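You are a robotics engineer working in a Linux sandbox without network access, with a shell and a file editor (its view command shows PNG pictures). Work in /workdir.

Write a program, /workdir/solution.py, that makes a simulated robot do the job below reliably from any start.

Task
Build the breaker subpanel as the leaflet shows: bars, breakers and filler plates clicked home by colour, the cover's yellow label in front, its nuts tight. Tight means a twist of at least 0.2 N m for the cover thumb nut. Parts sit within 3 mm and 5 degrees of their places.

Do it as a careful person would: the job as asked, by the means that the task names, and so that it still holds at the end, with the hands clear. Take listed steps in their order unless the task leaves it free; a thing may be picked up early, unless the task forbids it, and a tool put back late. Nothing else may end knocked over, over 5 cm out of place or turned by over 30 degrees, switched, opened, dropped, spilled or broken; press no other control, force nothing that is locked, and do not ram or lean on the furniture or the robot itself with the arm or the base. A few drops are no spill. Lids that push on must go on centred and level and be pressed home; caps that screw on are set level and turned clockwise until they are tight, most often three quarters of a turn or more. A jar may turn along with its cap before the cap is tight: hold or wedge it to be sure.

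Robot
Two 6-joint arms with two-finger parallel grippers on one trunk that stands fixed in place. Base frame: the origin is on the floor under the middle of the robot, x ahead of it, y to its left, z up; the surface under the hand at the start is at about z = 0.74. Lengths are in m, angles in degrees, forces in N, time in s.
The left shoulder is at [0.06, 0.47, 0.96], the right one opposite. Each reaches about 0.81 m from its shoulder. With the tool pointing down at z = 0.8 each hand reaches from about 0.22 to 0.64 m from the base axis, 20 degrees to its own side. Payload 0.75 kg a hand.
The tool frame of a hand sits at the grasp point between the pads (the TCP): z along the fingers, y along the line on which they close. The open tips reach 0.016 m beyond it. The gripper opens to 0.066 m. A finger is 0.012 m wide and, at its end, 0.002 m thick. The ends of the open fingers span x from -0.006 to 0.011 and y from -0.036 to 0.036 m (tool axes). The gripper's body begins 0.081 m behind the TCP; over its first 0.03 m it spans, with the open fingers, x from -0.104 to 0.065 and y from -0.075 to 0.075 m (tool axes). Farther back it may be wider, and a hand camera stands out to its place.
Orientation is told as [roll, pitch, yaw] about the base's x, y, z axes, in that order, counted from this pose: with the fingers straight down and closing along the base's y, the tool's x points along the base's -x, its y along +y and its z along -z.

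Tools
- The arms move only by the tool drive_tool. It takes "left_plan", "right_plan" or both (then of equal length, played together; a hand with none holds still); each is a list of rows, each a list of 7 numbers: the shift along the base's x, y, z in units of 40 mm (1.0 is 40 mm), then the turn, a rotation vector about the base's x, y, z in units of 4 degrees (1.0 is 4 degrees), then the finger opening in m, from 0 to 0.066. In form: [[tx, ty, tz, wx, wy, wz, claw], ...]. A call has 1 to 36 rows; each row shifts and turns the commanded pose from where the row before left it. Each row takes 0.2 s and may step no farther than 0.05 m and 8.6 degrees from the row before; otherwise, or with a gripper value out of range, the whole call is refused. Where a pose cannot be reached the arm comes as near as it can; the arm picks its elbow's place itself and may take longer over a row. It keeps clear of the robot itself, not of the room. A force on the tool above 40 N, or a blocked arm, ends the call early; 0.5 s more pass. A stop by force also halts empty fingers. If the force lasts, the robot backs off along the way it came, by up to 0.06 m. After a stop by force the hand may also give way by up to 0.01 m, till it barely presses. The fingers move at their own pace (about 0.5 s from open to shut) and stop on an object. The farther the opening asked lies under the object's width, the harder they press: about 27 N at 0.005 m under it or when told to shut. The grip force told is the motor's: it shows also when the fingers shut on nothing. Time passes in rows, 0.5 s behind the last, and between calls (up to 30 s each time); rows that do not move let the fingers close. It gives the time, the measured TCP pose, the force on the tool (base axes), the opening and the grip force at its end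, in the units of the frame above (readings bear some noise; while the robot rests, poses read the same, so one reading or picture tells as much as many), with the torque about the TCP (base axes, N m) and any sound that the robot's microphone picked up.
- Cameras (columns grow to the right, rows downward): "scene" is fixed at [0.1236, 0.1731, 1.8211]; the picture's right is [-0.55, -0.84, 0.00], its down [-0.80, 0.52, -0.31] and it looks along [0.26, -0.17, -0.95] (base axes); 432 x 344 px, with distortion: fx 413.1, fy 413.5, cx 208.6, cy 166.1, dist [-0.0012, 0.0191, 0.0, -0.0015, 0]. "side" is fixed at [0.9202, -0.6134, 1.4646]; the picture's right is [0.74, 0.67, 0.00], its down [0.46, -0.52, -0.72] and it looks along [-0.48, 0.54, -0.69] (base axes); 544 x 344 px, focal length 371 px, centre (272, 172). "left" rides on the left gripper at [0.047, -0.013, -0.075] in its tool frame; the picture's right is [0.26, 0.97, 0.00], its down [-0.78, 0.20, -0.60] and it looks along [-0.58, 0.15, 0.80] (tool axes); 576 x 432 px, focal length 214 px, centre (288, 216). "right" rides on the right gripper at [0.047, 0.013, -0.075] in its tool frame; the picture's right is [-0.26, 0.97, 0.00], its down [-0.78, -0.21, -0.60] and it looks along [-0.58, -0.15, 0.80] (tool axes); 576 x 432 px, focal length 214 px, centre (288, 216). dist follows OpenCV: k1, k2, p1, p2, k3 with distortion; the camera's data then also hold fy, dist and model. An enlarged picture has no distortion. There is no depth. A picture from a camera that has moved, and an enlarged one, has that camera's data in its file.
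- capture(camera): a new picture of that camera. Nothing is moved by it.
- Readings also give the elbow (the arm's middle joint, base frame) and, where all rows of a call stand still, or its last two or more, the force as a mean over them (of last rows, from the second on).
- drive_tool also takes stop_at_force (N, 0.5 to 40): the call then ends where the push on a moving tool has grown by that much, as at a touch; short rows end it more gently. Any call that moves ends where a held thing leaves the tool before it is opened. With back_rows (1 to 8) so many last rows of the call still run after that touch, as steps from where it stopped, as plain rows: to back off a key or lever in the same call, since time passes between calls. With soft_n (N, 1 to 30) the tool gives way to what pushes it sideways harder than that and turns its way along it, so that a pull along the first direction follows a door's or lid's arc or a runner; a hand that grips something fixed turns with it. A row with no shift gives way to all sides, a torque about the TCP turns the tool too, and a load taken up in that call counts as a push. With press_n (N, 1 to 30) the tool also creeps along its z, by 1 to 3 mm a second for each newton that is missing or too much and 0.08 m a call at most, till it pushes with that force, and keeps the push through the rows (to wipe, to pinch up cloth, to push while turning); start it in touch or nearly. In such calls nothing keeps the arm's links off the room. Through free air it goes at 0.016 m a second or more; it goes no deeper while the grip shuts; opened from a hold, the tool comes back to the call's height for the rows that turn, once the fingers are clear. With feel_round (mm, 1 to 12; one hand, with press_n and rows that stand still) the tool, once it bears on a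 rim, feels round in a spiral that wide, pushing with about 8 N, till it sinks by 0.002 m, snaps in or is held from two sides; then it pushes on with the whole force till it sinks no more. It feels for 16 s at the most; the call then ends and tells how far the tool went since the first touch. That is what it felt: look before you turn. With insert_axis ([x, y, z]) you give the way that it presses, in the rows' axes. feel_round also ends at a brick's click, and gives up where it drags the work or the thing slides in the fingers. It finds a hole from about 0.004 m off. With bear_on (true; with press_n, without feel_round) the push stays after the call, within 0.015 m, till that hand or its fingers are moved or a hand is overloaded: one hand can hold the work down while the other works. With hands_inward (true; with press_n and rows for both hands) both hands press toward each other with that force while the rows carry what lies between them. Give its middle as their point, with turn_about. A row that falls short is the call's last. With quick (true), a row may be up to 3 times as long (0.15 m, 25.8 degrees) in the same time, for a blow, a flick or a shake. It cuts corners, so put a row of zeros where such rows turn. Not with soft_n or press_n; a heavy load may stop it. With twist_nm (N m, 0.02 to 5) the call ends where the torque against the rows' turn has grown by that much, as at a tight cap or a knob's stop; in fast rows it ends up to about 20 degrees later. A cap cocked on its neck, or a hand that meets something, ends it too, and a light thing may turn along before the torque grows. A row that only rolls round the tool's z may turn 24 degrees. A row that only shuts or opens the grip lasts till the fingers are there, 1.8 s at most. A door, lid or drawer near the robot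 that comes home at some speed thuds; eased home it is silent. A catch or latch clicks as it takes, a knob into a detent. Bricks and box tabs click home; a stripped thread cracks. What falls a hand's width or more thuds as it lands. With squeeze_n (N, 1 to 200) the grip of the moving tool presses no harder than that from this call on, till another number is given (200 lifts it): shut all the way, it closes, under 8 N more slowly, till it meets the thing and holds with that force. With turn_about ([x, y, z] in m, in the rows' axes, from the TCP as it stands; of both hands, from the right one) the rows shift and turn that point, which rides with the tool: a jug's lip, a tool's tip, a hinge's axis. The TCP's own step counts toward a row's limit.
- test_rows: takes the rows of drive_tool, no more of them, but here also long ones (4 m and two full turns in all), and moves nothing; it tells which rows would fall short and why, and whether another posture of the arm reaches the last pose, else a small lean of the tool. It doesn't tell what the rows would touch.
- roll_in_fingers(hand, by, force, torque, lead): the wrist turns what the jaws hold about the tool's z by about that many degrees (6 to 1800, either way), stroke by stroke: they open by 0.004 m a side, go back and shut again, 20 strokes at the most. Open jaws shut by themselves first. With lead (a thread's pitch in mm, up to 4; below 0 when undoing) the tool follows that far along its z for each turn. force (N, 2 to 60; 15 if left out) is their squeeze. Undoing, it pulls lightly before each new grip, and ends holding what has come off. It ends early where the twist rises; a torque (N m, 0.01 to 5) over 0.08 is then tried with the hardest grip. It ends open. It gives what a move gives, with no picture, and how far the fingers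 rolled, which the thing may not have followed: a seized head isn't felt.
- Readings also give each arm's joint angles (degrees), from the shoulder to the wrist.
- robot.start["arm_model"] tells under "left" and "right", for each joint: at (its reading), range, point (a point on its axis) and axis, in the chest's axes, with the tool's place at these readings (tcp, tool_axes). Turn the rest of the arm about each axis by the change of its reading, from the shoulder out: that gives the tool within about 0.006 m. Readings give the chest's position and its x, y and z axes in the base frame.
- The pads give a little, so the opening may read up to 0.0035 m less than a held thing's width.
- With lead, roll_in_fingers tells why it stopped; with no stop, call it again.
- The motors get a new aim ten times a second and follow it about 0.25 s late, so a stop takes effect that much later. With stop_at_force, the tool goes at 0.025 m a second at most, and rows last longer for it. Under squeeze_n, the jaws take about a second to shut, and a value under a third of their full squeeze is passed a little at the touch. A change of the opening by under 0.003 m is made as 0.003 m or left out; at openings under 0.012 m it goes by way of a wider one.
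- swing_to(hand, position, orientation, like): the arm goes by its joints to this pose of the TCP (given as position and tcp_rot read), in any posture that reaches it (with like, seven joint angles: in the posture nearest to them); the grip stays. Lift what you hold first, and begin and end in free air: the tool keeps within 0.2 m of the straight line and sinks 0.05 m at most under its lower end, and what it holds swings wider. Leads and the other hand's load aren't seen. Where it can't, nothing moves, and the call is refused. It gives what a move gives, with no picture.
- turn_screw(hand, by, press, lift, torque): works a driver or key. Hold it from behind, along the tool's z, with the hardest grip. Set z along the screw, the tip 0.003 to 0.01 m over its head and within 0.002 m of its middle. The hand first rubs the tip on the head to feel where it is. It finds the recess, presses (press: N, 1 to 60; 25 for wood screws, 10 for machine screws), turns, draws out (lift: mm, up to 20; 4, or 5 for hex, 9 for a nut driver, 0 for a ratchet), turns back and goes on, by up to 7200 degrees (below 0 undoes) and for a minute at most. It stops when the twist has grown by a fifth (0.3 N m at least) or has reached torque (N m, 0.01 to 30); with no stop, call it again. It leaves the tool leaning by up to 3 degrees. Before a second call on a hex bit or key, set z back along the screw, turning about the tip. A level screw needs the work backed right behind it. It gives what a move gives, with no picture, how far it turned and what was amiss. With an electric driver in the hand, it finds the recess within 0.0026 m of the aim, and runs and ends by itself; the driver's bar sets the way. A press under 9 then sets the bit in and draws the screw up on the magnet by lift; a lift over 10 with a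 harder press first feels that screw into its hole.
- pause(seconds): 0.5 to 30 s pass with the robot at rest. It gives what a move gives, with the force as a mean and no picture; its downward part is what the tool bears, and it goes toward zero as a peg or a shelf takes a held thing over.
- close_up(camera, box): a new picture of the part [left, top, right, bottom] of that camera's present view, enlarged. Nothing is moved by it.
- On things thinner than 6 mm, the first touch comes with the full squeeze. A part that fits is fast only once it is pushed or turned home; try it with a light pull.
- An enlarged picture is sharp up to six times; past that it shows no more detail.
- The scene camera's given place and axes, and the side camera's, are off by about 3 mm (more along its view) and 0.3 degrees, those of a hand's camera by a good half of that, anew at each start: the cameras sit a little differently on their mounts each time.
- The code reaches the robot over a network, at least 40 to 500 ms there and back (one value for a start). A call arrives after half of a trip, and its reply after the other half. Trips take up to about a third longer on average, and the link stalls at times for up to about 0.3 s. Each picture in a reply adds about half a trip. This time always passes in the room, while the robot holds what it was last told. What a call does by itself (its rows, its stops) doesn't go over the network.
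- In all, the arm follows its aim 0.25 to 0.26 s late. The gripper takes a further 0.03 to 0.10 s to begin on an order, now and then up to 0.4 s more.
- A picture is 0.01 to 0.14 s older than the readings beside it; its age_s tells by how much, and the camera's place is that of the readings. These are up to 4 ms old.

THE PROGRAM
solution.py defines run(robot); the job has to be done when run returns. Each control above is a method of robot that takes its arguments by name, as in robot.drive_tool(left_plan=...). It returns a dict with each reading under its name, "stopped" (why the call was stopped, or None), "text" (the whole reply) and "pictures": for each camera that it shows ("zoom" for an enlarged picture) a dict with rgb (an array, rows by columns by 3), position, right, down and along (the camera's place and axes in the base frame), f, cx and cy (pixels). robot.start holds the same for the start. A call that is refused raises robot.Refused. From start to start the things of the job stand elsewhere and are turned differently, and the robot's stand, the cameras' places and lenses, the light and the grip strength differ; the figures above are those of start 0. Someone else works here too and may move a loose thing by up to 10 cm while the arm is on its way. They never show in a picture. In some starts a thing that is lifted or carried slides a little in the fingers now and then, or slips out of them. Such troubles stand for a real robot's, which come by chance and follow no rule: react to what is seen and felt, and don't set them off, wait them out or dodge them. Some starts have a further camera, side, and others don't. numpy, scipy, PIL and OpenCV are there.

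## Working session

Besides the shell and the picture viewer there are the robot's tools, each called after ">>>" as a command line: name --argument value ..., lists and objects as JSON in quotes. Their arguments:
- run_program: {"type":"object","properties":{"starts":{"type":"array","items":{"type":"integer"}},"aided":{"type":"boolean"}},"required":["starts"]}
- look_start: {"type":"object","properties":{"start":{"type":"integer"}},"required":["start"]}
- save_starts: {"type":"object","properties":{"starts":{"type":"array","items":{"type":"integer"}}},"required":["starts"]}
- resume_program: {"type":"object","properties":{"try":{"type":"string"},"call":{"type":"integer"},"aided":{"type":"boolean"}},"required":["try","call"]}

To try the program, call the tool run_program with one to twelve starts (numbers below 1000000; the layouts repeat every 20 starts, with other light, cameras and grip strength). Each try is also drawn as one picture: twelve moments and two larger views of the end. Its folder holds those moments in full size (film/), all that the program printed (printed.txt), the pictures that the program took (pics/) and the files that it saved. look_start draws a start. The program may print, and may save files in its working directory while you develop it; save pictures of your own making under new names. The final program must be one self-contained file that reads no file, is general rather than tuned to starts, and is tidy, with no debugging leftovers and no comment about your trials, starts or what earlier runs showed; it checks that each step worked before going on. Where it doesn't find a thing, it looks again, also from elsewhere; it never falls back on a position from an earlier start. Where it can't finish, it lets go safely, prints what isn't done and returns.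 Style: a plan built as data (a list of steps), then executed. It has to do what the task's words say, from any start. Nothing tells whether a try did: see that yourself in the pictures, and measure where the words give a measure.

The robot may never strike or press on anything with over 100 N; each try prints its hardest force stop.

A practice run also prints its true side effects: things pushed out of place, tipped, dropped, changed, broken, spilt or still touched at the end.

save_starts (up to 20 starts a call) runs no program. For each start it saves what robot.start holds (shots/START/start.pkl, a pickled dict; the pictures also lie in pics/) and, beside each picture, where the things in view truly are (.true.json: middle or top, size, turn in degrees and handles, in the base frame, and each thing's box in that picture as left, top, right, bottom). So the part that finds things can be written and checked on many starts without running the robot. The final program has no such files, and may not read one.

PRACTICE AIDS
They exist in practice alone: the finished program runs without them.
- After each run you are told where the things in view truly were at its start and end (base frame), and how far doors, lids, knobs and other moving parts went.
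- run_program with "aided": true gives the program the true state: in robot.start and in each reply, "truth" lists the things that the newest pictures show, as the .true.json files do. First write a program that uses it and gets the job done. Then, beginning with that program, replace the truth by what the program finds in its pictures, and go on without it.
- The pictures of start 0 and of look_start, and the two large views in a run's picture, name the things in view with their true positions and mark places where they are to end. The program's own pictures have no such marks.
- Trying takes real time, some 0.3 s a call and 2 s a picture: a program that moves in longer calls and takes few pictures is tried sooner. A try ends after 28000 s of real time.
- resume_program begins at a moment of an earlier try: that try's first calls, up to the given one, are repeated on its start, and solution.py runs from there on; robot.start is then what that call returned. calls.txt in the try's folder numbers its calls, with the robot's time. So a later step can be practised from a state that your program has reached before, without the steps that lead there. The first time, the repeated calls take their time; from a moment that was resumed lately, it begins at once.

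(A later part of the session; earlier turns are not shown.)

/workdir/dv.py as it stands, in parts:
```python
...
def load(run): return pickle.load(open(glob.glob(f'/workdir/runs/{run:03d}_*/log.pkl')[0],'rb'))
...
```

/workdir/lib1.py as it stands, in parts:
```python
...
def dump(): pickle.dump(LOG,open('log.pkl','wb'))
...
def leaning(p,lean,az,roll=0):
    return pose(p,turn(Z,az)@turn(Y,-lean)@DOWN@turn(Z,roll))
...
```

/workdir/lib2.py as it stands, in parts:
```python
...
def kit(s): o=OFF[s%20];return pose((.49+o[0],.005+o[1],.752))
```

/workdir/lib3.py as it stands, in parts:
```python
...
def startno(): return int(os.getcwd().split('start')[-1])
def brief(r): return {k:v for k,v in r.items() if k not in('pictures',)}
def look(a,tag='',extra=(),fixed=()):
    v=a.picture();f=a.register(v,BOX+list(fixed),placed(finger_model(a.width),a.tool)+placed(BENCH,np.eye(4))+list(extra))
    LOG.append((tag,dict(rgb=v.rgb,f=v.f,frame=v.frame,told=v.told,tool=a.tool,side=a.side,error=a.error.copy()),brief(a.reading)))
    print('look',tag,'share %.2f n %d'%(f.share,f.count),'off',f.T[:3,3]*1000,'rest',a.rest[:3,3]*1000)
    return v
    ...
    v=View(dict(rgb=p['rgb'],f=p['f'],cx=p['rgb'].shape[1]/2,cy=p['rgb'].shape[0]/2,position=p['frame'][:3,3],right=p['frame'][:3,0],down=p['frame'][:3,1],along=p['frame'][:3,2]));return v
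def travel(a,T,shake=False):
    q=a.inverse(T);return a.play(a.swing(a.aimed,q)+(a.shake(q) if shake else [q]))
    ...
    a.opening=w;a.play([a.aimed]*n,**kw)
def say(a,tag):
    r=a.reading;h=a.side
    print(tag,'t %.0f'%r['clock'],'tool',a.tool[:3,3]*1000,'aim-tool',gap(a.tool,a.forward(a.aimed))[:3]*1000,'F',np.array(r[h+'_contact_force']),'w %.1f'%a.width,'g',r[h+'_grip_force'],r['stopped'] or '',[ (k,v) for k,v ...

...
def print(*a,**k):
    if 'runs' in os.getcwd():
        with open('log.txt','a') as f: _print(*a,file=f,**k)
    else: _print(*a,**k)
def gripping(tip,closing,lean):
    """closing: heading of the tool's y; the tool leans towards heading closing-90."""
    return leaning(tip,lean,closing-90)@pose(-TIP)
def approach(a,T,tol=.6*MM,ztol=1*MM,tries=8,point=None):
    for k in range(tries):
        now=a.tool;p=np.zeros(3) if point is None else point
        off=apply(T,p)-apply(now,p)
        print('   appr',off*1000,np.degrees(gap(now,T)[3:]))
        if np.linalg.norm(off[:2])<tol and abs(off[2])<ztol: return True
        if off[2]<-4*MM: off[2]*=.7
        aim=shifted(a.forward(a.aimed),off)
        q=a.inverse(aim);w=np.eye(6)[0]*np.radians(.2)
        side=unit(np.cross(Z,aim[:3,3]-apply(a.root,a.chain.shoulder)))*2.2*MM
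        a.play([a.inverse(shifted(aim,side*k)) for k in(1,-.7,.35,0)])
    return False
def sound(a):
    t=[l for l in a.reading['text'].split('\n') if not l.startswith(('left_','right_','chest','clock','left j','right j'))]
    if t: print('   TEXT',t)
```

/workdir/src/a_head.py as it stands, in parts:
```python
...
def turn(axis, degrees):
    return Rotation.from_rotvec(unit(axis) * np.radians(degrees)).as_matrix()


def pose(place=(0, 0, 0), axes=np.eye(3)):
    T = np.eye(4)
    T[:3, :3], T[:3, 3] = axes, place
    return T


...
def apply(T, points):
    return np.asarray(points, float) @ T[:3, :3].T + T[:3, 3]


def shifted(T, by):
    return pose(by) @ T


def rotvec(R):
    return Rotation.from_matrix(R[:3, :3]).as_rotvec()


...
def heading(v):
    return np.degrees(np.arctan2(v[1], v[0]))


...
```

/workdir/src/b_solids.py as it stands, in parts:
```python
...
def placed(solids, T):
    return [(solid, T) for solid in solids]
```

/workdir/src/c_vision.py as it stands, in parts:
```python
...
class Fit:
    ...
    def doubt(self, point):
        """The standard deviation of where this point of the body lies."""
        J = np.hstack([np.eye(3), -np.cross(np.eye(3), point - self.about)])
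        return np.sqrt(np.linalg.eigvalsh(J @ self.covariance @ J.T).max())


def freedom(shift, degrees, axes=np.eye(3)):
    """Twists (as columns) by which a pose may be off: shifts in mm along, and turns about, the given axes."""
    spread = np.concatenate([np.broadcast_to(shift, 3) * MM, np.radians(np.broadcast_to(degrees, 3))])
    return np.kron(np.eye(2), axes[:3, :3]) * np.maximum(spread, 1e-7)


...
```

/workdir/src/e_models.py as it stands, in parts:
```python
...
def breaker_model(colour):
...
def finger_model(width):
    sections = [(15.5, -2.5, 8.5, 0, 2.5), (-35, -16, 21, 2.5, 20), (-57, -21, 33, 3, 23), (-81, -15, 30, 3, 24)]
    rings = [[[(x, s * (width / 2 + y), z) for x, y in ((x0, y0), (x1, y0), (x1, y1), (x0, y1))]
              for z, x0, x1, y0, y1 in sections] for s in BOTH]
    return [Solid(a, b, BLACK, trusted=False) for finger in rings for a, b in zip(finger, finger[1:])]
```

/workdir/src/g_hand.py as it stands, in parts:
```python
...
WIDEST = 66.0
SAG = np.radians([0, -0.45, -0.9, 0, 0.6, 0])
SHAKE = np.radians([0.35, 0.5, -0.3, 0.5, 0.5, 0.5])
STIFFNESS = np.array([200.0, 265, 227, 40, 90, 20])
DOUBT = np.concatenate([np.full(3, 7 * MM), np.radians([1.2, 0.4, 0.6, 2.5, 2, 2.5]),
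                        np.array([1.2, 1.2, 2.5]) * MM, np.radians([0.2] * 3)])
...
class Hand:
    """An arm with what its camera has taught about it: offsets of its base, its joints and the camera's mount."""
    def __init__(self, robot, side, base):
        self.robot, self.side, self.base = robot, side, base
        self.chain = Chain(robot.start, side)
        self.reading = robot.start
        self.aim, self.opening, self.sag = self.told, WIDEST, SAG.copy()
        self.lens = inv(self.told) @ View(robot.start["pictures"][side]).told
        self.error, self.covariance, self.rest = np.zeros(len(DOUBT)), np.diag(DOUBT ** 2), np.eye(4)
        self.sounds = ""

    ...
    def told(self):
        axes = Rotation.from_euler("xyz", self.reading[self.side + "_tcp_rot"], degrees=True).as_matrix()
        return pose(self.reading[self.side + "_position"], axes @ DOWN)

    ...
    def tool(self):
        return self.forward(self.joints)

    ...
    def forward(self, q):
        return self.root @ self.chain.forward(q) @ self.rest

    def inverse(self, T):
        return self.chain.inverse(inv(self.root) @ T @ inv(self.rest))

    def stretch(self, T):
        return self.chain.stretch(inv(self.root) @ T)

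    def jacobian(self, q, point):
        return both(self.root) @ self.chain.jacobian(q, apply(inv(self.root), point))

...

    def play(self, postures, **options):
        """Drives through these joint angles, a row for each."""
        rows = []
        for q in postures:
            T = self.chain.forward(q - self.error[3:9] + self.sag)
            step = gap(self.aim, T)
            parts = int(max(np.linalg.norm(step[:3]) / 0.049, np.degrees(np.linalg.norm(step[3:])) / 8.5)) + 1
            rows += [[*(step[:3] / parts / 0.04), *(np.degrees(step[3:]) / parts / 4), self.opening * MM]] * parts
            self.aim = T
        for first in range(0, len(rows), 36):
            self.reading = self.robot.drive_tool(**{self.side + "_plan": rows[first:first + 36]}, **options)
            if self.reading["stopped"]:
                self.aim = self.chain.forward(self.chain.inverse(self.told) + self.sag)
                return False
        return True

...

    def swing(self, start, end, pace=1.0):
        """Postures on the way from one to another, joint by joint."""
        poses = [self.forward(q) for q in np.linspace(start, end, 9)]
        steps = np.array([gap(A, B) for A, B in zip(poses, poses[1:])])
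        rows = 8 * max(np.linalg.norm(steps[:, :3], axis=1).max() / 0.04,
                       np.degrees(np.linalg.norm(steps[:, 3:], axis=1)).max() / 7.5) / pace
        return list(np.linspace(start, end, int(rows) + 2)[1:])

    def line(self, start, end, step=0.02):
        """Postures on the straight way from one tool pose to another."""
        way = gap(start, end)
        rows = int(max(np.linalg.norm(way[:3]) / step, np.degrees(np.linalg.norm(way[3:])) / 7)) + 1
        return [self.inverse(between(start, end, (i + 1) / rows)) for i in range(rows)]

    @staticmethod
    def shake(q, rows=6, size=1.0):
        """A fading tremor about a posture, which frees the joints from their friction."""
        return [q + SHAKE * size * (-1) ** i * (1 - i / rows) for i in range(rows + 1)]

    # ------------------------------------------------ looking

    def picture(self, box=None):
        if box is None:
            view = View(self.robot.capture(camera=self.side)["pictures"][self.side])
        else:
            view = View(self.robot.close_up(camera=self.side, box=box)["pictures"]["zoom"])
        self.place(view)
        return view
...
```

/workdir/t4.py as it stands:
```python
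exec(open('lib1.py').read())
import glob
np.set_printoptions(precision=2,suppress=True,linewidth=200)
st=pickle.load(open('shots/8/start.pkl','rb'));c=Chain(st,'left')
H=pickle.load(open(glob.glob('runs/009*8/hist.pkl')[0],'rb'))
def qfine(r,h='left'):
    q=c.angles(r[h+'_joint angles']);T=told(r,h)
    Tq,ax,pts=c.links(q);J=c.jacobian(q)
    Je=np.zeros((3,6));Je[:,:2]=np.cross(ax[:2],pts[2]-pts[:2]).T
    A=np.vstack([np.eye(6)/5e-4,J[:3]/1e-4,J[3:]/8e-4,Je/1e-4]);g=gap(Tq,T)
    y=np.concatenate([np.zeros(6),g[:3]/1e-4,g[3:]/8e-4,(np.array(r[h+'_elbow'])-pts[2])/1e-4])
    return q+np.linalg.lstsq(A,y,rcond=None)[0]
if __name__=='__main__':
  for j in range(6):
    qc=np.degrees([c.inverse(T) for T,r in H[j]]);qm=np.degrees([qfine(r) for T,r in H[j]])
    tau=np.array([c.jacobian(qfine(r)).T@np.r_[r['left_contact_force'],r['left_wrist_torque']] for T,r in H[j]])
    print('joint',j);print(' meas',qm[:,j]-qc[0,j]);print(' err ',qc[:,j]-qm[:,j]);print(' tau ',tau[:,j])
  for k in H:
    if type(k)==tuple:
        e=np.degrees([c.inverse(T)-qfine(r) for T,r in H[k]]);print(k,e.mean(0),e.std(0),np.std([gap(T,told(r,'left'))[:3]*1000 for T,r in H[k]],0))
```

```bash
cd /workdir; cat runs/012_start3/log.txt | cut -c1-200
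```

```text
look cal share 0.77 n 226 off [-0.93 -4.54  7.31] rest [-0.04 -0.    0.02]
look cal share 0.72 n 456 off [ 2.11  4.22 -0.57] rest [-0.19 -0.03 -0.01]
look cal share 0.81 n 497 off [ 0.14 -0.4  -0.71] rest [-0.1   0.08 -0.36]
look pick share 0.77 n 288 off [-0.17  0.2   0.53] rest [ 0.04 -0.14  0.23]
part 0.65 102 [-41.88 184.77  -0.41] [-0.05 -0.16  0.03]
   appr [ -4.69   2.88 -36.26] [0.56 0.8  0.18]
   appr [ -0.66  -2.36 -10.75] [ 0.4   0.9  -0.13]
   appr [ 0.84  0.99 -4.36] [ 0.66  0.92 -0.  ]
   appr [ 0.23  0.4  -1.55] [0.75 0.82 0.24]
   appr [ 0.1  -0.72  0.64] [0.74 0.83 0.03]
at part t 29 tool [-44.23 185.56  77.76] aim-tool [ -3.71   1.06 -12.18] F [-0.3  0.7  3.3] w 30.0 g 0.0  []
gripped t 31 tool [-44.32 185.66  77.47] aim-tool [ -3.62   0.95 -11.89] F [-2.1  1.4  3.5] w 12.2 g 32.7  []
lifted t 33 tool [-45.72 185.27 165.76] aim-tool [ 1.59 -0.44  7.64] F [ 0.3 -1.3 -6.3] w 12.2 g 32.9  []
look above share 0.77 n 287 off [-0.01 -0.07 -0.06] rest [-0.05  0.13 -0.  ]
held share 0.75 n 130 [ 1.02  0.64 -0.52] [-1.15 -0.38  0.05] doubt 0.45 at [-41.61  76.38 101.36] [-1.44 -0.75 -0.35]
look above share 0.82 n 371 off [-0.28 -0.39  0.15] rest [-0.23  0.39  0.26]
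held share 0.71 n 121 [-0.38 -1.21 -0.66] [-0.79  0.33 -0.71] doubt 0.57 at [-40.19  74.98  50.12] [-1.64 -0.4  -0.65]
   appr [ -2.81   3.68 -24.12] [1.64 0.4  0.65]
   appr [ 1.17 -0.42 -7.46] [1.62 0.35 0.81]
   appr [-0.43 -1.65 -1.06] [1.53 0.25 0.85]
   appr [-0.19 -2.08  0.34] [1.44 0.15 0.81]
   appr [1.84 0.14 1.82] [1.17 0.05 0.87]
   appr [-0.56  1.06  0.12] [1.17 0.14 0.88]
   appr [-1.21  0.88  0.22] [1.26 0.25 0.82]
   appr [ 0.5  -0.45  2.72] [ 1.17 -0.05  0.77]
look above share 0.81 n 376 off [0.28 0.17 0.07] rest [ 0.24 -0.17 -0.07]
held share 0.65 n 106 [0.29 0.43 0.59] [ 0.02 -0.06  0.07] doubt 0.63 at [-44.33  79.97  23.94] [-0.75  0.08 -0.76]
   appr [ 1.33 -1.31  0.06] [ 0.75 -0.08  0.76]
   appr [ 0.76 -1.   -1.43] [ 0.76 -0.09  0.76]
   appr [-0.79  0.88 -3.92] [1.03 0.11 0.7 ]
   appr [-1.55  1.3  -3.11] [1.12 0.21 0.74]
   appr [-1.99  2.35 -0.82] [1.46 0.42 0.61]
   appr [ 0.57 -0.64  4.87] [1.19 0.13 0.67]
   appr [ 2.46 -1.14  4.95] [ 0.83 -0.07  0.59]
   appr [ 0.41 -1.37 -0.55] [0.58 0.02 0.67]
down t 72 tool [-44.54  76.93 106.5 ] aim-tool [-2.02  0.36 -8.04] F [-1.4  1.4  0.9] w 12.2 g 32.6  []
      part [ 1.88 -1.34 17.03] [-0.94 -0.31 -0.65]
down t 74 tool [-44.14  76.03 105.69] aim-tool [ -2.42   1.26 -10.24] F [-2.1  2.1  0.7] w 12.2 g 32.6  []
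      part [ 2.28 -2.48 16.22] [-1.11 -0.31 -0.54]
down t 75 tool [-43.48  75.55 103.47] aim-tool [ -3.08   1.74 -11.02] F [ 1.  -1.5  2.1] w 12.2 g 33.6  []
      part [ 3.36 -3.32 14.02] [-1.38 -0.62 -0.67]
down t 77 tool [-43.45  75.47 100.38] aim-tool [ -3.1    1.83 -10.93] F [ 0.4 -0.4  2.9] w 12.2 g 33.2  []
      part [ 3.4  -3.28 10.94] [-1.28 -0.63 -0.62]
down t 78 tool [-43.33  75.19  98.19] aim-tool [ -3.23   2.11 -11.74] F [ 0.6 -2.4  6.1] w 12.2 g 32.9  []
      part [ 3.67 -3.33  8.75] [-1.11 -0.73 -0.83]
down t 80 tool [-43.3   74.8   97.98] aim-tool [ -3.26   2.49 -14.53] F [-0.5 -1.2  8.2] w 12.2 g 32.8  []
      part [ 3.98 -3.73  8.56] [-1.11 -0.93 -1.03]
down t 82 tool [-43.2   74.5   97.68] aim-tool [ -3.36   2.79 -17.23] F [-5.7  4.2  9.8] w 12.2 g 33.4  []
      part [ 4.08 -4.03  8.26] [-1.11 -0.93 -1.03]
down t 83 tool [-43.36  73.23  97.67] aim-tool [ -3.2    4.07 -20.21] F [-4.9  2.  13.4] w 12.2 g 33.3  []
      part [ 4.33 -5.46  8.26] [-1.2  -1.23 -1.37]
down t 85 tool [-43.53  72.15  97.56] aim-tool [ -3.03   5.15 -23.11] F [-7.6  5.2 15.3] w 12.2 g 32.3  []
      part [ 4.44 -6.45  8.18] [-1.12 -1.43 -1.63]
down t 86 tool [-43.77  70.08  97.13] aim-tool [ -2.79   7.21 -25.68] F [-7.   2.6 18.5] w 12.5 g 32.8  []
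      part [ 4.74 -8.95  7.79] [-1.4  -1.83 -2.16]
down t 88 tool [-43.75  69.89  97.13] aim-tool [ -2.81   7.41 -28.68] F [-9.2  5.1 18.9] w 12.5 g 32.8  []
      part [ 4.9  -9.14  7.8 ] [-1.4  -1.93 -2.16]
down t 89 tool [-43.52  68.91  95.63] aim-tool [ -3.04   8.39 -30.17] F [-9.3  6.2 20.2] w 12.9 g 32.5  []
      part [  5.41 -10.16   6.31] [-1.4  -2.13 -2.46]
down t 91 tool [-43.6   68.32  95.33] aim-tool [ -2.96   8.97 -32.87] F [-9.3  7.4 22.1] w 12.9 g 33.2  []
      part [  5.47 -10.65   6.02] [-1.32 -2.23 -2.61]
down t 92 tool [-43.47  67.83  95.12] aim-tool [ -3.09   9.46 -35.67] F [-11.6   7.1  24.8] w 12.9 g 33.2  []
      part [  5.87 -11.17   5.84] [-1.33 -2.43 -2.81]
look pushed share 0.81 n 407 off [ 0.89 -0.76 -0.48] rest [ 0.48  0.6  -0.73]
held share 0.56 n 89 [-1.61  7.43  2.64] [7.04 0.28 1.72] doubt 0.68 at [-39.42  75.74  19.9 ] [ 5.74 -2.02 -1.27]
look after share 0.81 n 399 off [ 0.72 -0.59  0.26] rest [0.66 0.66 0.01]
after 0.69 148 [ 1.36 -0.25  2.02] [-0.61 -0.89 -0.87]
look pick share 0.48 n 137 off [ 2.16 -0.83 -0.02] rest [ 0.19 -0.19 -0.86]
part 0.77 170 [-42.73 246.39   0.19] [ 0.26 -0.16  0.16]
   appr [ -4.34   7.22 -39.16] [1.68 0.72 1.03]
   appr [ -0.78  -0.64 -11.36] [1.72 0.94 1.05]
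   appr [-1.01 -1.05 -3.64] [1.75 1.   0.95]
   appr [-0.64  0.22 -0.1 ] [1.82 1.15 0.93]
at part t 113 tool [-46.07 248.34  77.85] aim-tool [ -6.99   4.31 -13.61] F [-1.   0.   2.1] w 29.7 g 0.1  []
gripped t 115 tool [-46.05 248.44  77.67] aim-tool [ -7.01   4.22 -13.43] F [-0.5  0.3  3.7] w 14.2 g 33.2  []
lifted t 117 tool [-45.36 249.92 166.62] aim-tool [-1.35 -1.36  6.13] F [ 1.7 -1.3 -7.7] w 14.2 g 33.3  []
look above share 0.75 n 122 off [ 0.98 -0.82  0.12] rest [ 0.5   0.03 -0.22]
held share 0.66 n 187 [ 1.1  -1.   -0.38] [-0.79 -0.4   0.13] doubt 0.30 at [43.18 -4.15 97.79] [-1.04 -0.25 -0.19]
look above share 0.73 n 213 off [ 0.51 -0.66 -0.32] rest [ 0.17  0.25 -0.43]
held share 0.60 n 169 [-0.2   0.47 -0.52] [ 0.3  -0.05  0.27] doubt 0.31 at [44.18 -3.37 49.84] [-0.58 -0.31 -0.03]
   appr [ -1.18   3.37 -23.84] [0.58 0.31 0.03]
   appr [-1.89 -1.18 -6.53] [ 0.57  0.32 -0.1 ]
   appr [-0.57 -1.38 -1.63] [ 0.44  0.29 -0.08]
   appr [ 0.26 -1.54  2.28] [0.33 0.12 0.02]
   appr [ 0.55 -1.44  2.58] [0.33 0.12 0.02]
   appr [ 1.34 -0.48  0.78] [ 0.15 -0.    0.06]
   appr [ 0.37  0.43 -0.82] [ 0.16 -0.    0.07]
look above share 0.70 n 242 off [ 0.45 -0.11 -0.35] rest [ 0.06 -0.11 -0.4 ]
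held share 0.58 n 155 [ 0.13 -0.24  1.08] [-0.24 -0.51  0.13] doubt 0.35 at [42.68 -0.95 27.91] [-0.39 -0.57  0.12]
   appr [ 0.32  0.95 -3.91] [ 0.39  0.57 -0.12]
   appr [ 0.04  1.16 -0.61] [ 0.33  0.49 -0.12]
   appr [-0.71  1.44  0.09] [0.51 0.61 0.05]
   appr [ 1.03 -0.78  4.5 ] [0.28 0.28 0.05]
   appr [ 1.62 -1.7   4.5 ] [ 0.04  0.08 -0.01]
   appr [-1.87  0.74 -6.41] [ 0.28  0.4  -0.1 ]
   appr [-1.82 -0.36 -3.91] [ 0.15  0.49 -0.14]
   appr [-0.59  0.38 -0.51] [ 0.2   0.58 -0.15]
down t 153 tool [39.63  1.91 99.46] aim-tool [-3.64 -0.47 -4.92] F [ 3.4 -3.7  0.8] w 14.2 g 33.4  []
      part [ 0.34 -0.63 11.11] [-0.26 -0.67  0.16]
down t 155 tool [39.85  1.52 99.04] aim-tool [-3.86 -0.08 -7.51] F [ 2.5 -2.2  1.1] w 14.2 g 32.7  []
      part [ 0.78 -1.18 10.71] [-0.37 -0.83  0.16]
down t 157 tool [39.57  2.22 96.74] aim-tool [-3.58 -0.79 -8.21] F [ 2.7 -1.3  1.9] w 14.2 g 32.9  []
      part [ 0.5  -0.47  8.41] [-0.37 -0.83  0.17]
down t 158 tool [39.16  2.43 93.05] aim-tool [-3.18 -0.99 -7.52] F [-2.5  2.6  1.5] w 14.2 g 32.5  []
      part [-0.12 -0.1   4.7 ] [-0.25 -0.67  0.17]
down t 160 tool [40.08  2.14 91.94] aim-tool [-4.1  -0.71 -9.41] F [-0.3  0.7  2.6] w 14.2 g 32.6  []
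      part [ 1.08 -0.47  3.61] [-0.31 -0.88  0.14]
down t 161 tool [40.33  1.87 90.12] aim-tool [ -4.34  -0.43 -10.59] F [0.4 0.1 4.2] w 14.2 g 32.5  []
      part [ 1.72 -0.89  1.81] [-0.41 -1.17  0.11]
down t 163 tool [40.86  1.77 90.2 ] aim-tool [ -4.87  -0.34 -13.67] F [ 1.7 -0.6  5.6] w 14.2 g 32.2  []
      part [ 2.59 -1.21  1.92] [-0.59 -1.42  0.12]
down t 164 tool [41.98  1.07 90.07] aim-tool [ -6.     0.37 -16.54] F [-0.1  0.2  8.4] w 14.2 g 32.9  []
      part [ 4.09 -2.32  1.84] [-0.88 -1.7   0.06]
down t 166 tool [42.82  0.89 90.15] aim-tool [ -6.83   0.55 -19.62] F [ 0.1 -0.2  7.4] w 14.2 g 33.4  []
      part [ 5.26 -2.72  1.95] [-1.05 -1.95  0.17]
down t 168 tool [43.05  0.39 90.13] aim-tool [ -7.06   1.05 -22.6 ] F [-4.3  3.3 11.3] w 14.2 g 33.0  []
      part [ 5.87 -3.38  1.97] [-1.17 -2.24  0.04]
down t 169 tool [43.06 -0.19 90.23] aim-tool [ -7.08   1.63 -25.7 ] F [-5.6  4.1 11.9] w 14.2 g 33.1  []
      part [ 6.06 -3.97  2.07] [-1.16 -2.36  0.01]
down t 171 tool [43.07 -1.4  89.71] aim-tool [ -7.09   2.84 -28.18] F [-11.5  10.3  13.5] w 14.2 g 33.3  []
      part [ 6.37 -5.21  1.59] [-1.17 -2.6  -0.36]
down t 172 tool [43.31 -3.09 89.99] aim-tool [ -7.32   4.52 -31.46] F [-5.9  4.6 15.4] w 14.2 g 33.5  []
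      part [ 7.14 -7.09  1.92] [-1.3  -3.01 -0.62]
down t 174 tool [43.55 -4.78 89.96] aim-tool [ -7.56   6.22 -34.43] F [-6.   5.  17.8] w 14.5 g 33.1  []
      part [ 7.85 -9.06  1.95] [-1.48 -3.37 -0.85]
look pushed share 0.65 n 245 off [ 0.58 -0.69 -0.39] rest [ 0.27  0.26 -0.71]
held share 0.56 n 162 [-6.64  8.8   1.28] [7.29 5.05 1.3 ] doubt 0.32 at [44.1   0.3  14.12] [5.74 1.74 0.25]
look after share 0.69 n 236 off [ 0.68 -0.53 -0.08] rest [ 0.46  0.06 -0.46]
after 0.63 173 [0.2  0.7  2.34] [ 0.33 -0.21  1.43]
```

```bash
cd /workdir
cat > solution.py <<'EOF'
exec(open('/workdir/lib3.py').read())
def run(robot):
    out={}
    try: go(robot,out)
    finally: pickle.dump(out,open('hist.pkl','wb'))
def go(robot,out):
    s=startno();K=kit(s)
    a,R=[Hand(robot,h,inv(K)) for h in('left','right')]
    travel(R,inv(K)@leaning([0.3,-.45,1.05],0,0))
    a.sag[:]=0
    T=leaning((0.0,0,.15),38,-34);travel(a,T);q0=a.inverse(T);print(a.stretch(T),np.degrees(q0))
    def rec(k,q): out.setdefault(k,[]).append((q,brief(a.reading)))
    back=np.radians([1.5,2.5,-2.5,3,3,3])
    if s==3:
      for k in range(20):
        q=q0+np.radians([.02,.03,.04,.06,.06,.06])*k
        a.play([q-back,q-back,q-back/2,q]);rec('grid',q)
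      for k in range(10):
        a.play([q0-back,q0-back,q0-back/2,q0]);rec('same',q0)
      for k in range(6):
        a.play([q0]);rec('zero',q0)
    else:
      for k in range(12):
        a.play([q0-back,q0-back]+[q0-back*(1-(i+1)/8) for i in range(8)]);rec('slow',q0)
      for k in range(12):
        a.play([q0+back,q0+back]+[q0+back*(1-(i+1)/8) for i in range(8)]);rec('slowrev',q0)
      for k in range(12):
        q=q0+np.radians([0,.3,0,0,0,0])*k;a.play([q]);rec('shoulder',q)
      print(robot.test_rows(left_plan=[[.013,.021,.007,.033,.017,.011,.066]])['text'])
EOF
cat > t12.py <<'EOF'
exec(open('t4.py').read().split("if __name__")[0])
for f in sorted(glob.glob(f'runs/{sys.argv[1]}*/hist.pkl')):
  H=pickle.load(open(f,'rb'))
  for k,v in H.items():
    print(k);print(np.degrees([q-qfine(r) for q,r in v]).T)
    print(np.array([gap(told(r,'left'),c.forward(q))[:3]*1000 for q,r in v]).T)
EOF
```

```text
(no output)
```

>>> run_program --starts '[3,11]'

```text
start 3: the program ran to its end; ended at 67 s after 38 calls; force stops 0; side effects: none; picture: runs/013_start3/film.png
truly, at the start (base frame, m): panel cover middle [0.535, -0.315, 0.773], turned -90.0 degrees; twenty amp breaker middle [0.498, 0.25, 0.786], turned -90.0 degrees; twenty amp breaker middle [0.61, 0.31, 0.786], turned -90.0 degrees; thirty amp breaker middle [0.386, 0.37, 0.786], turned -90.0 degrees; fifteen amp breaker middle [0.61, 0.19, 0.786], turned -90.0 degrees; fifteen amp breaker middle [0.61, 0.37, 0.786], turned -90.0 degrees; twenty amp breaker middle [0.386, 0.31, 0.786], turned -90.0 degrees; fifteen amp breaker middle [0.498, 0.31, 0.786], turned -90.0 degrees; thirty amp breaker middle [0.61, 0.25, 0.786], turned -90.0 degrees; twenty amp breaker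 middle [0.498, 0.37, 0.786], turned -90.0 degrees; fifteen amp breaker middle [0.498, 0.19, 0.786], turned -90.0 degrees; main breaker middle [0.386, 0.232, 0.786], turned -90.0 degrees; neutral bar middle [0.37, 0.105, 0.76], turned 0.0 degrees; ground bar middle [0.37, -0.04, 0.76], turned 0.0 degrees; cover thumb nut middle [0.367, -0.155, 0.759], turned -90.0 degrees; cover thumb nut middle [0.367, -0.213, 0.759], turned -90.0 degrees
truly, at the end (base frame, m): panel cover middle [0.535, -0.315, 0.773], turned -90.0 degrees; twenty amp breaker middle [0.498, 0.25, 0.786], turned -90.0 degrees; twenty amp breaker middle [0.61, 0.31, 0.786], turned -90.0 degrees; thirty amp breaker middle [0.386, 0.37, 0.786], turned -90.0 degrees; fifteen amp breaker middle [0.61, 0.19, 0.786], turned -90.0 degrees; fifteen amp breaker middle [0.61, 0.37, 0.786], turned -90.0 degrees; twenty amp breaker middle [0.386, 0.31, 0.786], turned -90.0 degrees; fifteen amp breaker middle [0.498, 0.31, 0.786], turned -90.0 degrees; thirty amp breaker middle [0.61, 0.25, 0.786], turned -90.0 degrees; twenty amp breaker middle [0.498, 0.37, 0.786], turned -90.0 degrees; fifteen amp breaker middle [0.498, 0.19, 0.786], turned -90.0 degrees; main breaker middle [0.386, 0.232, 0.786], turned -90.0 degrees; neutral bar middle [0.37, 0.105, 0.76], turned 0.0 degrees; ground bar middle [0.37, -0.04, 0.76], turned 0.0 degrees; cover thumb nut middle [0.367, -0.155, 0.759], turned -90.0 degrees; cover thumb nut middle [0.367, -0.213, 0.759], turned -90.0 degrees

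start 11: the program ran to its end; ended at 77 s after 39 calls; force stops 0; side effects: none; picture: runs/013_start11/film.png
truly, at the start (base frame, m): panel cover middle [0.535, -0.315, 0.773], turned -90.0 degrees; twenty amp breaker middle [0.498, 0.25, 0.786], turned -90.0 degrees; twenty amp breaker middle [0.61, 0.31, 0.786], turned -90.0 degrees; thirty amp breaker middle [0.386, 0.37, 0.786], turned -90.0 degrees; fifteen amp breaker middle [0.61, 0.19, 0.786], turned -90.0 degrees; fifteen amp breaker middle [0.61, 0.37, 0.786], turned -90.0 degrees; twenty amp breaker middle [0.386, 0.31, 0.786], turned -90.0 degrees; fifteen amp breaker middle [0.498, 0.31, 0.786], turned -90.0 degrees; thirty amp breaker middle [0.61, 0.25, 0.786], turned -90.0 degrees; twenty amp breaker middle [0.498, 0.37, 0.786], turned -90.0 degrees; fifteen amp breaker middle [0.498, 0.19, 0.786], turned -90.0 degrees; main breaker middle [0.386, 0.232, 0.786], turned -90.0 degrees; neutral bar middle [0.37, 0.105, 0.76], turned 0.0 degrees; ground bar middle [0.37, -0.04, 0.76], turned 0.0 degrees; cover thumb nut middle [0.367, -0.155, 0.759], turned -90.0 degrees; cover thumb nut middle [0.365, -0.201, 0.759], turned 10.0 degrees
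truly, at the end (base frame, m): panel cover middle [0.535, -0.315, 0.773], turned -90.0 degrees; twenty amp breaker middle [0.498, 0.25, 0.786], turned -90.0 degrees; twenty amp breaker middle [0.61, 0.31, 0.786], turned -90.0 degrees; thirty amp breaker middle [0.386, 0.37, 0.786], turned -90.0 degrees; fifteen amp breaker middle [0.61, 0.19, 0.786], turned -90.0 degrees; fifteen amp breaker middle [0.61, 0.37, 0.786], turned -90.0 degrees; twenty amp breaker middle [0.386, 0.31, 0.786], turned -90.0 degrees; fifteen amp breaker middle [0.498, 0.31, 0.786], turned -90.0 degrees; thirty amp breaker middle [0.61, 0.25, 0.786], turned -90.0 degrees; twenty amp breaker middle [0.498, 0.37, 0.786], turned -90.0 degrees; fifteen amp breaker middle [0.498, 0.19, 0.786], turned -90.0 degrees; main breaker middle [0.386, 0.232, 0.786], turned -90.0 degrees; neutral bar middle [0.37, 0.105, 0.76], turned 0.0 degrees; ground bar middle [0.37, -0.04, 0.76], turned 0.0 degrees; cover thumb nut middle [0.367, -0.155, 0.759], turned -90.0 degrees; cover thumb nut middle [0.365, -0.201, 0.759], turned 10.0 degrees
```

```bash
cd /workdir; python3 t12.py 013; cat runs/013*/log.txt
```

```text
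slow
[[-0.04  0.03 -0.03 -0.04 -0.07 -0.11 -0.17 -0.09 -0.02 -0.06  0.02 -0.15]
 [ 0.37  0.57  0.5   0.45  0.48  0.3   0.71  0.48  0.33  0.45  0.53  0.57]
 [-1.23 -1.5  -1.51 -1.26 -1.26 -0.95 -1.65 -1.48 -0.99 -1.22 -1.43 -1.29]
 [ 1.3   0.97  1.48  1.37  1.48  1.55  1.58  1.55  1.27  1.48  1.19  1.5 ]
 [ 0.46  0.79  0.86  0.25  0.45  0.16  0.48  0.79  0.28  0.49  0.57  0.66]
 [-1.4  -0.63 -1.01 -0.83 -1.22 -1.22 -1.42 -1.23 -0.74 -1.33 -0.8  -1.31]]
[[ 4.3   4.3   4.7   4.7   4.3   3.8   4.5   4.2   4.1   4.2   4.8   3.5 ]
 [-0.8  -0.4  -0.2  -1.2  -0.8  -1.   -2.2  -0.6  -0.2  -0.4  -0.6  -0.8 ]
 [ 4.18  2.98  3.88  3.88  3.18  3.68  3.38  3.98  3.18  3.28  3.48  1.78]]
slowrev
[[-0.45 -0.32 -0.36 -0.39 -0.3  -0.22 -0.23 -0.36 -0.43 -0.37 -0.25 -0.25]
 [-1.55 -1.74 -1.53 -1.67 -1.52 -1.79 -1.49 -1.69 -1.79 -1.97 -1.69 -1.77]
 [-0.33  0.13 -0.57 -0.09 -0.33  0.26 -0.35 -0.11 -0.08  0.29 -0.06  0.18]
 [ 1.27  0.86  1.    1.17  1.    0.79  0.78  1.17  1.12  1.09  0.89  0.89]
 [-0.13 -0.55  0.16 -0.22 -0.02 -0.61 -0.13 -0.23 -0.25 -0.56 -0.33 -0.52]
 [-1.71 -1.32 -1.51 -1.82 -1.24 -1.14 -1.22 -1.53 -1.72 -1.43 -1.42 -1.21]]
[[ 0.8   0.7   1.4   0.8   1.5   1.2   1.7   1.1   0.7   0.7   1.6   1.2 ]
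 [-4.5  -4.   -4.1  -3.9  -3.3  -2.8  -3.4  -3.6  -4.3  -3.8  -3.3  -3.  ]
 [21.28 20.78 22.08 20.98 20.58 20.58 20.58 21.38 22.48 22.28 20.88 20.78]]
shoulder
[[-0.25 -0.23 -0.2  -0.21 -0.2  -0.19 -0.18 -0.17 -0.17 -0.15 -0.15 -0.13]
 [-1.76 -1.42 -1.11 -0.8  -0.51 -0.21  0.09  0.16  0.07  0.3   0.19  0.22]
 [ 0.2   0.09  0.07  0.03 -0.08 -0.1  -0.32 -0.35 -0.21 -0.23 -0.18 -0.2 ]
 [ 0.98  0.96  0.81  0.91  1.18  1.02  1.01  0.99  0.89  0.8   0.99  0.95]
 [-0.53 -0.22 -0.35 -0.32 -0.23 -0.24 -0.53 -0.53 -0.43 -0.31 -0.22 -0.46]
 [-1.21 -1.03 -1.02 -0.9  -1.33 -1.2  -1.12 -1.13 -0.93 -0.83 -1.21 -1.12]]
[[ 1.3   1.09  1.26  1.02  1.56  1.2   2.12  2.02  1.52  1.    1.17  1.53]
 [-2.9  -2.08 -2.14 -1.88 -1.22 -1.24 -2.24 -2.14 -1.82 -1.09 -0.64 -1.38]
 [20.48 16.68 13.39  9.99  7.3   3.91  2.63  2.04  1.86 -0.92 -0.2   0.22]]
grid
[[-0.24 -0.38 -0.3  -0.44 -0.47 -0.41 -0.24 -0.27 -0.23 -0.24 -0.23 -0.14 -0.19 -0.3  -0.58 -0.32 -0.25 -0.21 -0.23 -0.27]
 [-0.23 -0.03  0.47  0.79  0.35  0.27  0.63  0.59  0.5   0.7   0.26  0.57  0.31  0.62  0.46  0.92  0.64  0.24  0.49  0.51]
 [-0.06 -1.05 -1.32 -1.87 -1.03 -0.9  -1.56 -1.51 -1.33 -2.05 -1.4  -1.96 -1.26 -1.88 -1.36 -2.02 -2.08 -1.03 -1.62 -1.73]
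 [ 1.84  1.47  1.25  1.41  1.86  1.74  1.28  1.43  1.3   1.46  1.1   1.08  1.24  1.38  1.85  1.42  1.19  1.23  1.29  1.17]
 [ 0.25  0.9   0.59  1.21  0.67  0.42  0.88  0.68  0.72  1.28  1.12  1.32  0.86  1.22  0.88  0.94  1.32  0.46  0.93  0.81]
 [-1.47 -1.13 -0.95 -1.29 -1.44 -1.18 -1.12 -1.07 -0.99 -0.75 -0.6  -0.73 -0.86 -1.   -1.54 -1.07 -0.8  -0.76 -1.12 -0.84]]
[[ 1.12  0.86  2.    1.73  0.97  1.31  2.85  2.88  2.62  3.75  2.08  3.81  2.45  2.98  0.61  3.44  3.36  2.49  3.02  3.14]
 [ 0.88 -1.98 -2.75 -3.61 -2.48 -2.24 -2.3  -2.46 -1.82 -2.38 -1.74 -1.7  -1.25 -2.61 -3.76 -3.72 -2.77 -1.82 -2.08 -3.23]
 [ 3.17  6.53  3.3   2.27  2.64  3.32  2.49  3.26  2.64  4.52  5.09  5.17  4.25  4.33  3.42  2.5   5.38  4.17  4.75  5.34]]
same
[[ 0.02 -0.22 -0.34 -0.52 -0.34 -0.42 -0.41 -0.39 -0.33 -0.28]
 [ 0.72  0.58  0.84  0.21  0.41  0.45  0.28  0.26  0.24  0.59]
 [-2.4  -1.73 -1.85 -0.33 -1.   -1.11 -1.22 -1.02 -0.69 -1.58]
 [ 0.65  1.34  1.72  1.83  1.52  1.8   1.72  1.81  1.72  1.6 ]
 [ 1.36  0.76  0.75 -0.07  0.66  0.52  0.83  0.65  0.25  0.91]
 [-0.17 -1.15 -1.3  -1.88 -1.29 -1.49 -1.29 -1.29 -1.5  -0.88]]
[[ 5.42  3.52  3.42 -0.18  1.22  1.52  1.52  1.42  1.62  2.92]
 [-2.12 -2.62 -3.22 -2.72 -1.62 -2.62 -2.42 -1.92 -1.42 -2.02]
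 [ 6.37  4.77  2.77  0.77  1.67  2.27  4.37  3.67  2.27  3.37]]
zero
[[-0.26 -0.25 -0.25 -0.25 -0.25 -0.26]
 [ 0.51  0.49  0.47  0.46  0.44  0.4 ]
 [-1.42 -1.19 -1.14 -1.13 -1.08 -1.04]
 [ 1.51  1.51  1.51  1.51  1.52  1.51]
 [ 0.82  0.25  0.23  0.24  0.22  0.25]
 [-0.88 -1.38 -1.38 -1.38 -1.38 -1.38]]
[[ 2.72  3.02  2.92  2.82  2.82  2.42]
 [-1.92 -2.52 -2.42 -2.32 -2.22 -2.02]
 [ 3.17  2.97  2.87  2.87  2.87  3.07]]
0.5567950570039382 [-46.32  45.52  57.67  11.78  40.06 -18.84]
every row is in reach
0.5565585278939555 [-46.35  45.44  57.77  11.81  40.04 -18.89]
```

```bash
cd /workdir; cat > t13.py <<'EOF'
exec(open('t4.py').read().split("if __name__")[0])
for f in sorted(glob.glob('runs/011*/hist.pkl')):
    H=pickle.load(open(f,'rb'))
    for qa,q,r in H:
        qq=qfine(r);tau=-c.jacobian(qq).T@np.r_[r['left_contact_force'],r['left_wrist_torque']]
        print(np.degrees(qa-q+np.radians([0,-.45,-.9,0,.6,0])),tau)
    print()
for s in(3,8,11,16): 
    st=pickle.load(open(f'shots/{s}/start.pkl','rb'));print(st['left_tcp_rot'],st['left_position'],st['left_contact_force'])
EOF
python3 t13.py
```

```text
[-0.2   1.13 -1.21  0.34  0.7  -0.42] [-0.19  1.27  0.66 -0.16 -0.14 -0.06]
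[-0.16  1.1  -1.19  0.3   0.56 -0.33] [-0.18  0.82 -0.12 -0.11 -0.5  -0.04]
[-0.14  1.11 -1.12  0.27  0.49 -0.28] [-0.07  1.12  0.57 -0.07 -0.16 -0.03]
[-0.16  1.16 -1.22  0.35  0.6  -0.43] [ 0.51  0.83  0.23  0.15 -0.28  0.  ]
[-0.17  1.02 -1.14  0.29  0.38 -0.38] [-0.17  0.69 -0.05  0.01 -0.39  0.05]
[-0.14  1.58 -1.28  0.3   0.24 -0.35] [-0.35  3.42  0.6  -0.09 -0.91  0.02]
[-0.16  2.22 -1.24  0.23 -0.23 -0.31] [-0.43  6.71  1.   -0.1  -1.73 -0.  ]
[-0.34  0.5  -0.86  2.23 -0.11 -2.16] [-0.45  1.53 -0.09  0.04 -0.4   0.08]
[-0.35  0.48 -0.92  2.2  -0.04 -2.13] [-0.27  1.67  0.11  0.01 -0.33  0.04]
[-0.34  0.49 -1.    2.34  0.27 -2.38] [-0.04  1.34 -0.07  0.1  -0.36  0.09]
[-0.32  0.48 -1.06  2.23  0.22 -2.33] [-0.96  0.79 -0.56 -0.02 -0.64  0.05]
[-0.33  0.53 -1.07  2.17  0.19 -2.36] [-1.06  0.85 -0.59 -0.02 -0.67  0.06]
[-0.34  0.76 -0.92  2.26  0.23 -2.61] [-0.76  3.67  0.68 -0.01 -0.55  0.02]
[-0.34  1.12 -0.66  2.11 -0.01 -2.49] [-0.89  5.75  1.22  0.03 -0.66  0.06]

[-0.15  1.19 -0.79  0.11  0.25 -0.45] [ 0.25  1.42  1.22  0.08  0.17 -0.01]
[-0.11  1.12 -0.8   0.09  0.05 -0.39] [ 0.23  0.77 -0.24  0.08 -0.5  -0.01]
[-0.15  1.18 -0.81  0.09 -0.   -0.43] [-0.06  1.01  0.15 -0.02 -0.36  0.02]
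[-0.11  1.32 -0.78  0.08 -0.18 -0.37] [-0.31  0.92 -0.26 -0.12 -0.59  0.01]
[-0.15  1.1  -0.77  0.07  0.03 -0.41] [-0.14  1.21  0.42 -0.05 -0.23 -0.02]
[-0.13  1.41 -0.8   0.07 -0.25 -0.39] [ 0.02  3.46  0.51  0.06 -0.91 -0.01]
[-0.13  2.07 -0.78  0.07 -0.92 -0.39] [ 0.09  6.38  0.57  0.13 -1.83  0.01]
[-0.48  0.58 -0.72  2.55  0.3  -3.16] [-0.34  1.38  0.48  0.02 -0.04  0.06]
[-0.47  0.53 -0.75  2.26  0.36 -2.79] [-0.53  1.39  0.45  0.   -0.09  0.05]
[-0.47  0.31 -0.77  2.63  0.23 -3.06] [-0.93  1.14 -0.8  -0.03 -0.72  0.03]
[-0.47  0.29 -0.87  2.54  0.24 -3.04] [-0.49  0.86 -1.4   0.09 -1.    0.08]
[-0.42  0.44 -0.87  2.23  0.06 -2.72] [-0.83  0.66 -1.18  0.04 -0.87  0.07]
[-0.46  0.75 -0.69  2.44  0.1  -3.07] [-0.61  3.46 -0.24  0.01 -0.91 -0.  ]
[-0.51  1.21 -0.73  2.6   0.31 -3.29] [-0.94  5.85  0.97  0.02 -0.8   0.02]

[0.7, 0.6, -0.2] [0.3783, 0.1759, 0.9989] [-1.3, 0.3, 0.3]
[0.6, 0.6, -0.1] [0.3278, 0.2587, 1.0273] [0.5, -0.5, 0.4]
[0.6, 0.6, -0.2] [0.3181, 0.1535, 1.0439] [-0.8, -0.9, -0.1]
[0.7, 0.5, -0.2] [0.3321, 0.1204, 1.0478] [0.2, -0.7, -0.3]
```

```bash
cd /workdir; python3 - <<'EOF'
s=open('src/g_hand.py').read()
s=s.replace('''SAG = np.radians([0, -0.45, -0.9, 0, 0.6, 0])
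SHAKE = np.radians([0.35, 0.5, -0.3, 0.5, 0.5, 0.5])
STIFFNESS = np.array([200.0, 265, 227, 40, 90, 20])
''','''PLAY = np.radians([0.12, 0.9, 0.5, 0.16, 0.32, 0.14])
STIFFNESS = np.array([110.0, 265, 227, 30, 90, 25])
''')
s=s.replace("self.aim, self.opening, self.sag = self.told, WIDEST, SAG.copy()","self.aim, self.opening, self.lag = self.told, WIDEST, np.zeros(6)")
a=s.index("    def play(self");b=s.index("    def swing(self")
s=s[:a]+'''    def send(self, aims, **options):
        """Drives the motors' aim through these joint angles, a row for each (more where the step is long)."""
        rows = []
        for q in aims:
            T = self.chain.forward(q - self.error[3:9])
            step = gap(self.aim, T)
            parts = int(max(np.linalg.norm(step[:3]) / 0.049, np.degrees(np.linalg.norm(step[3:])) / 8.5)) + 1
            rows += [[*(step[:3] / parts / 0.04), *(np.degrees(step[3:]) / parts / 4), self.opening * MM]] * parts
            self.aim = T
        for first in range(0, len(rows), 36):
            self.reading = self.robot.drive_tool(**{self.side + "_plan": rows[first:first + 36]}, **options)
            if self.reading["stopped"]:
                self.aim, self.lag = self.told, np.zeros(6)
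                return False
        return True

    @property
    def aimed(self):
        return self.chain.inverse(self.aim) + self.error[3:9]

    def play(self, postures, free=True, **options):
        """Goes through these postures, each joint's aim ahead of it by its friction. Free moves teach the true aim."""
        aims, last = [], self.joints if free else self.aimed - self.lag
        for q in postures:
            self.lag = np.clip(self.lag + 20 * (q - last), -PLAY, PLAY)
            aims.append(q + self.lag)
            last = q
        done = self.send(aims, **options)
        if done and free:
            short = self.aimed - self.joints
            self.lag = np.where(np.abs(self.lag) < PLAY, np.clip(short, -PLAY, PLAY), self.lag)
            self.aim = self.chain.forward(self.chain.inverse(self.aim) - 0.8 * (short - self.lag))
        return done

'''+s[b:]
a=s.index("    @staticmethod\n    def shake");b=s.index("    # ------------------------------------------------ looking")
s=s[:a]+s[b:]
open('src/g_hand.py','w').write(s)
s=open('lib3.py').read()
a=s.index("def travel(");b=s.index("def say(")
s=s[:a]+'''def travel(a,T):
    q=a.inverse(T);P=a.swing(a.joints,q);last=P[-2] if len(P)>1 else a.joints
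    return a.play(P[:-1]+[last+(q-last)*k for k in(.6,.9,1)])
def glide(a,T,step=.02,free=True,**kw):
    S=a.tool if free else a.forward(a.aimed-a.lag)
    P=a.line(S,T,step);last=P[-2] if len(P)>1 else a.inverse(S);q=P[-1]
    return a.play(P[:-1]+[last+(q-last)*k for k in(.6,.9,1)],free,**kw)
def grip(a,w,n=2,**kw):
    a.opening=w;a.send([a.aimed]*n,**kw)
'''+s[b:]
a=s.index("def approach(");b=s.index("def sound(")
s=s[:a]+'''def approach(a,T,tol=.6*MM,ztol=1*MM,tries=7,point=None):
    p=np.zeros(3) if point is None else point
    for k in range(tries):
        now=a.tool;off=apply(T,p)-apply(now,p);tw=np.degrees(gap(now,T)[3:])
        print('   appr',off*1000,tw)
        if np.linalg.norm(off[:2])<tol and abs(off[2])<ztol and np.linalg.norm(tw)<1: return True
        if np.linalg.norm(off)>10*MM: glide(a,shifted(T,-off*4*MM/np.linalg.norm(off)*[0,0,1]),.012)
        elif np.linalg.norm(tw)>.8: glide(a,T)
        else:
            q=a.joints;dq=np.r_[np.linalg.solve(a.jacobian(q,apply(now,p))[:3,:3],off),0,0,0]
            a.play([q+dq*.7,q+dq])
    return False
def push(a,point,forces,q0=None):
    q0=a.joints;tau=a.jacobian(q0,point).T@np.r_[0,0,-1,0,0,0];base=a.aimed;z0=a.tool
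    for F in forces:
        q=q0+tau*F/STIFFNESS+np.clip(tau*F/STIFFNESS*20,-PLAY,PLAY)
        ok=a.send([(a.aimed+q)/2,q,q]);say(a,'push %d'%F);print('      moved',(apply(a.tool@inv(z0),point)-point)*1000,np.degrees(gap(z0,a.tool)[3:]),'dq',np.degrees(a.joints-q0),'cmd',np.degrees(q-q0));sound(a)
        if not ok or 'click' in a.reading['text']: break
'''+s[b:]
open('lib3.py','w').write(s)
s=open('solution.py').read()
EOF
cat > solution.py <<'EOF'
exec(open('/workdir/lib3.py').read())
def run(robot):
    try: go(robot)
    finally: dump()
def held_fit(a,v,S,held,others):
    f=fit([v],S,a.tool@held,freedom(1.5,3),placed(finger_model(a.width),a.tool)+others,about=apply(a.tool,TIP),spacing=4)
    h=inv(a.tool)@f.T;g=gap(a.tool@held,f.T)
    print('held share %.2f n %d'%(f.share,f.count),g[:3]*1000,np.degrees(g[3:]),'doubt %.2f'%(f.doubt(f.T[:3,3])*1000),'at',f.T[:3,3]*1000,np.degrees(rotvec(f.T)));LOG[-1][1]['part']=f.T
    return h
def see(a,tag,S,P,D,fixed):
    v=look(a,tag,placed(S,P)+fixed);f=fit([v],S,P,freedom(2,2),placed(finger_model(a.width),a.tool)+placed(BOX+BENCH,np.eye(4))+fixed,spacing=4)
    print(tag,'%.2f %d'%(f.share,f.count),(inv(D)@f.T)[:3,3]*1000,np.degrees(rotvec(f.T)));LOG[-1][1]['part']=f.T;return f.T
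def go(robot):
    s=startno();K=kit(s)
    L,R=[Hand(robot,h,inv(K)) for h in('left','right')]
    travel(R,inv(K)@leaning([0.3,-.45,1.05],0,0))
    a=L
    for p,lean,az in(((-.14,.06,.16),5,-20),((-.06,.12,.15),25,-80),((-.1,.03,.15),35,5)):
        travel(a,leaning(p,lean,az));look(a,'cal')
    fixed=[]
    for (colour,at,slot,closing,lean) in (('red',(-42,245),(1,0),56,40),('blue',(-42,185),(-1,3),90,25)):
        S=breaker_model(colour);P=pose((at[0]*MM,at[1]*MM,0))
        G=gripping(np.array([0,0,63.5])*MM+turn(Z,closing-90)@X*3*MM*np.sin(np.radians(lean))/.7,closing,lean)
        a.opening=30
        travel(a,shifted(P@G,(0,0,.07)));glide(a,shifted(P@G,(0,0,.025)))
        v=look(a,'pick');f=fit([v],S,P,freedom([3,3,1],[.3,.3,4]),placed(finger_model(a.width),a.tool)+placed(BENCH,np.eye(4)),spacing=4)
        print('part %.2f %d'%(f.share,f.count),f.T[:3,3]*1000,np.degrees(rotvec(f.T)));P=f.T;LOG[-1][1]['part']=P
        approach(a,P@G,1*MM);say(a,'at part')
        grip(a,0,4);say(a,'gripped');held=inv(a.tool)@P
        glide(a,shifted(P@G,(0,0,.095)));say(a,'lifted')
        D=pose((slot[0]*ROW*MM,slot[1]*PITCH*MM,PAN*MM))
        travel(a,shifted(D,(0,0,.085))@inv(held))
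        for hgt in(.035,.018):
            glide(a,shifted(D,(0,0,hgt))@inv(held))
            v=look(a,'above',placed(S,a.tool@held)+fixed);held=held_fit(a,v,S,held,placed(BOX+BENCH,np.eye(4))+fixed)
        approach(a,shifted(D,(0,0,.013))@inv(held),point=held[:3,3])
        for hgt in(.009,.005,.001,-.003):
            glide(a,shifted(D,(0,0,hgt))@inv(held),free=False);say(a,'down');print('      part',(inv(D)@a.tool@held)[:3,3]*1000,np.degrees(rotvec(a.tool@held)));sound(a)
        if s==3:
            push(a,apply(a.tool,TIP),(5,10,15,20,25,30))
            v=look(a,'pushed',placed(S,a.tool@held)+fixed);held=held_fit(a,v,S,held,placed(BOX+BENCH,np.eye(4))+fixed)
            a.lag*=0;a.send([a.joints]*2)
        P=a.tool@held
        grip(a,26,3);sound(a)
        glide(a,shifted(a.tool,(0,0,.025)))
        P=see(a,'after',S,P,D,fixed)
        if s!=3:
            top=apply(P,(0,0,.0682));az=heading(top-apply(a.root,a.chain.shoulder))
            T=leaning(top,lean,az)@pose((-.0075,0,-.0155));a.opening=0
            glide(a,shifted(T,(0,0,.015)));approach(a,shifted(T,(0,0,.004)),point=TIP);glide(a,shifted(T,(0,0,-.002)),free=False);say(a,'touch')
            push(a,top,(5,10,15,20,25,30))
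            P=see(a,'pushed',S,P,D,fixed)
            a.lag*=0;a.send([a.joints]*2);glide(a,shifted(a.tool,(0,0,.02)));grip(a,40)
            P=see(a,'after',S,P,D,fixed)
        fixed+=placed(S,P)
        glide(a,shifted(a.tool,(0,0,.06)))
EOF
```

```text
(no output)
```

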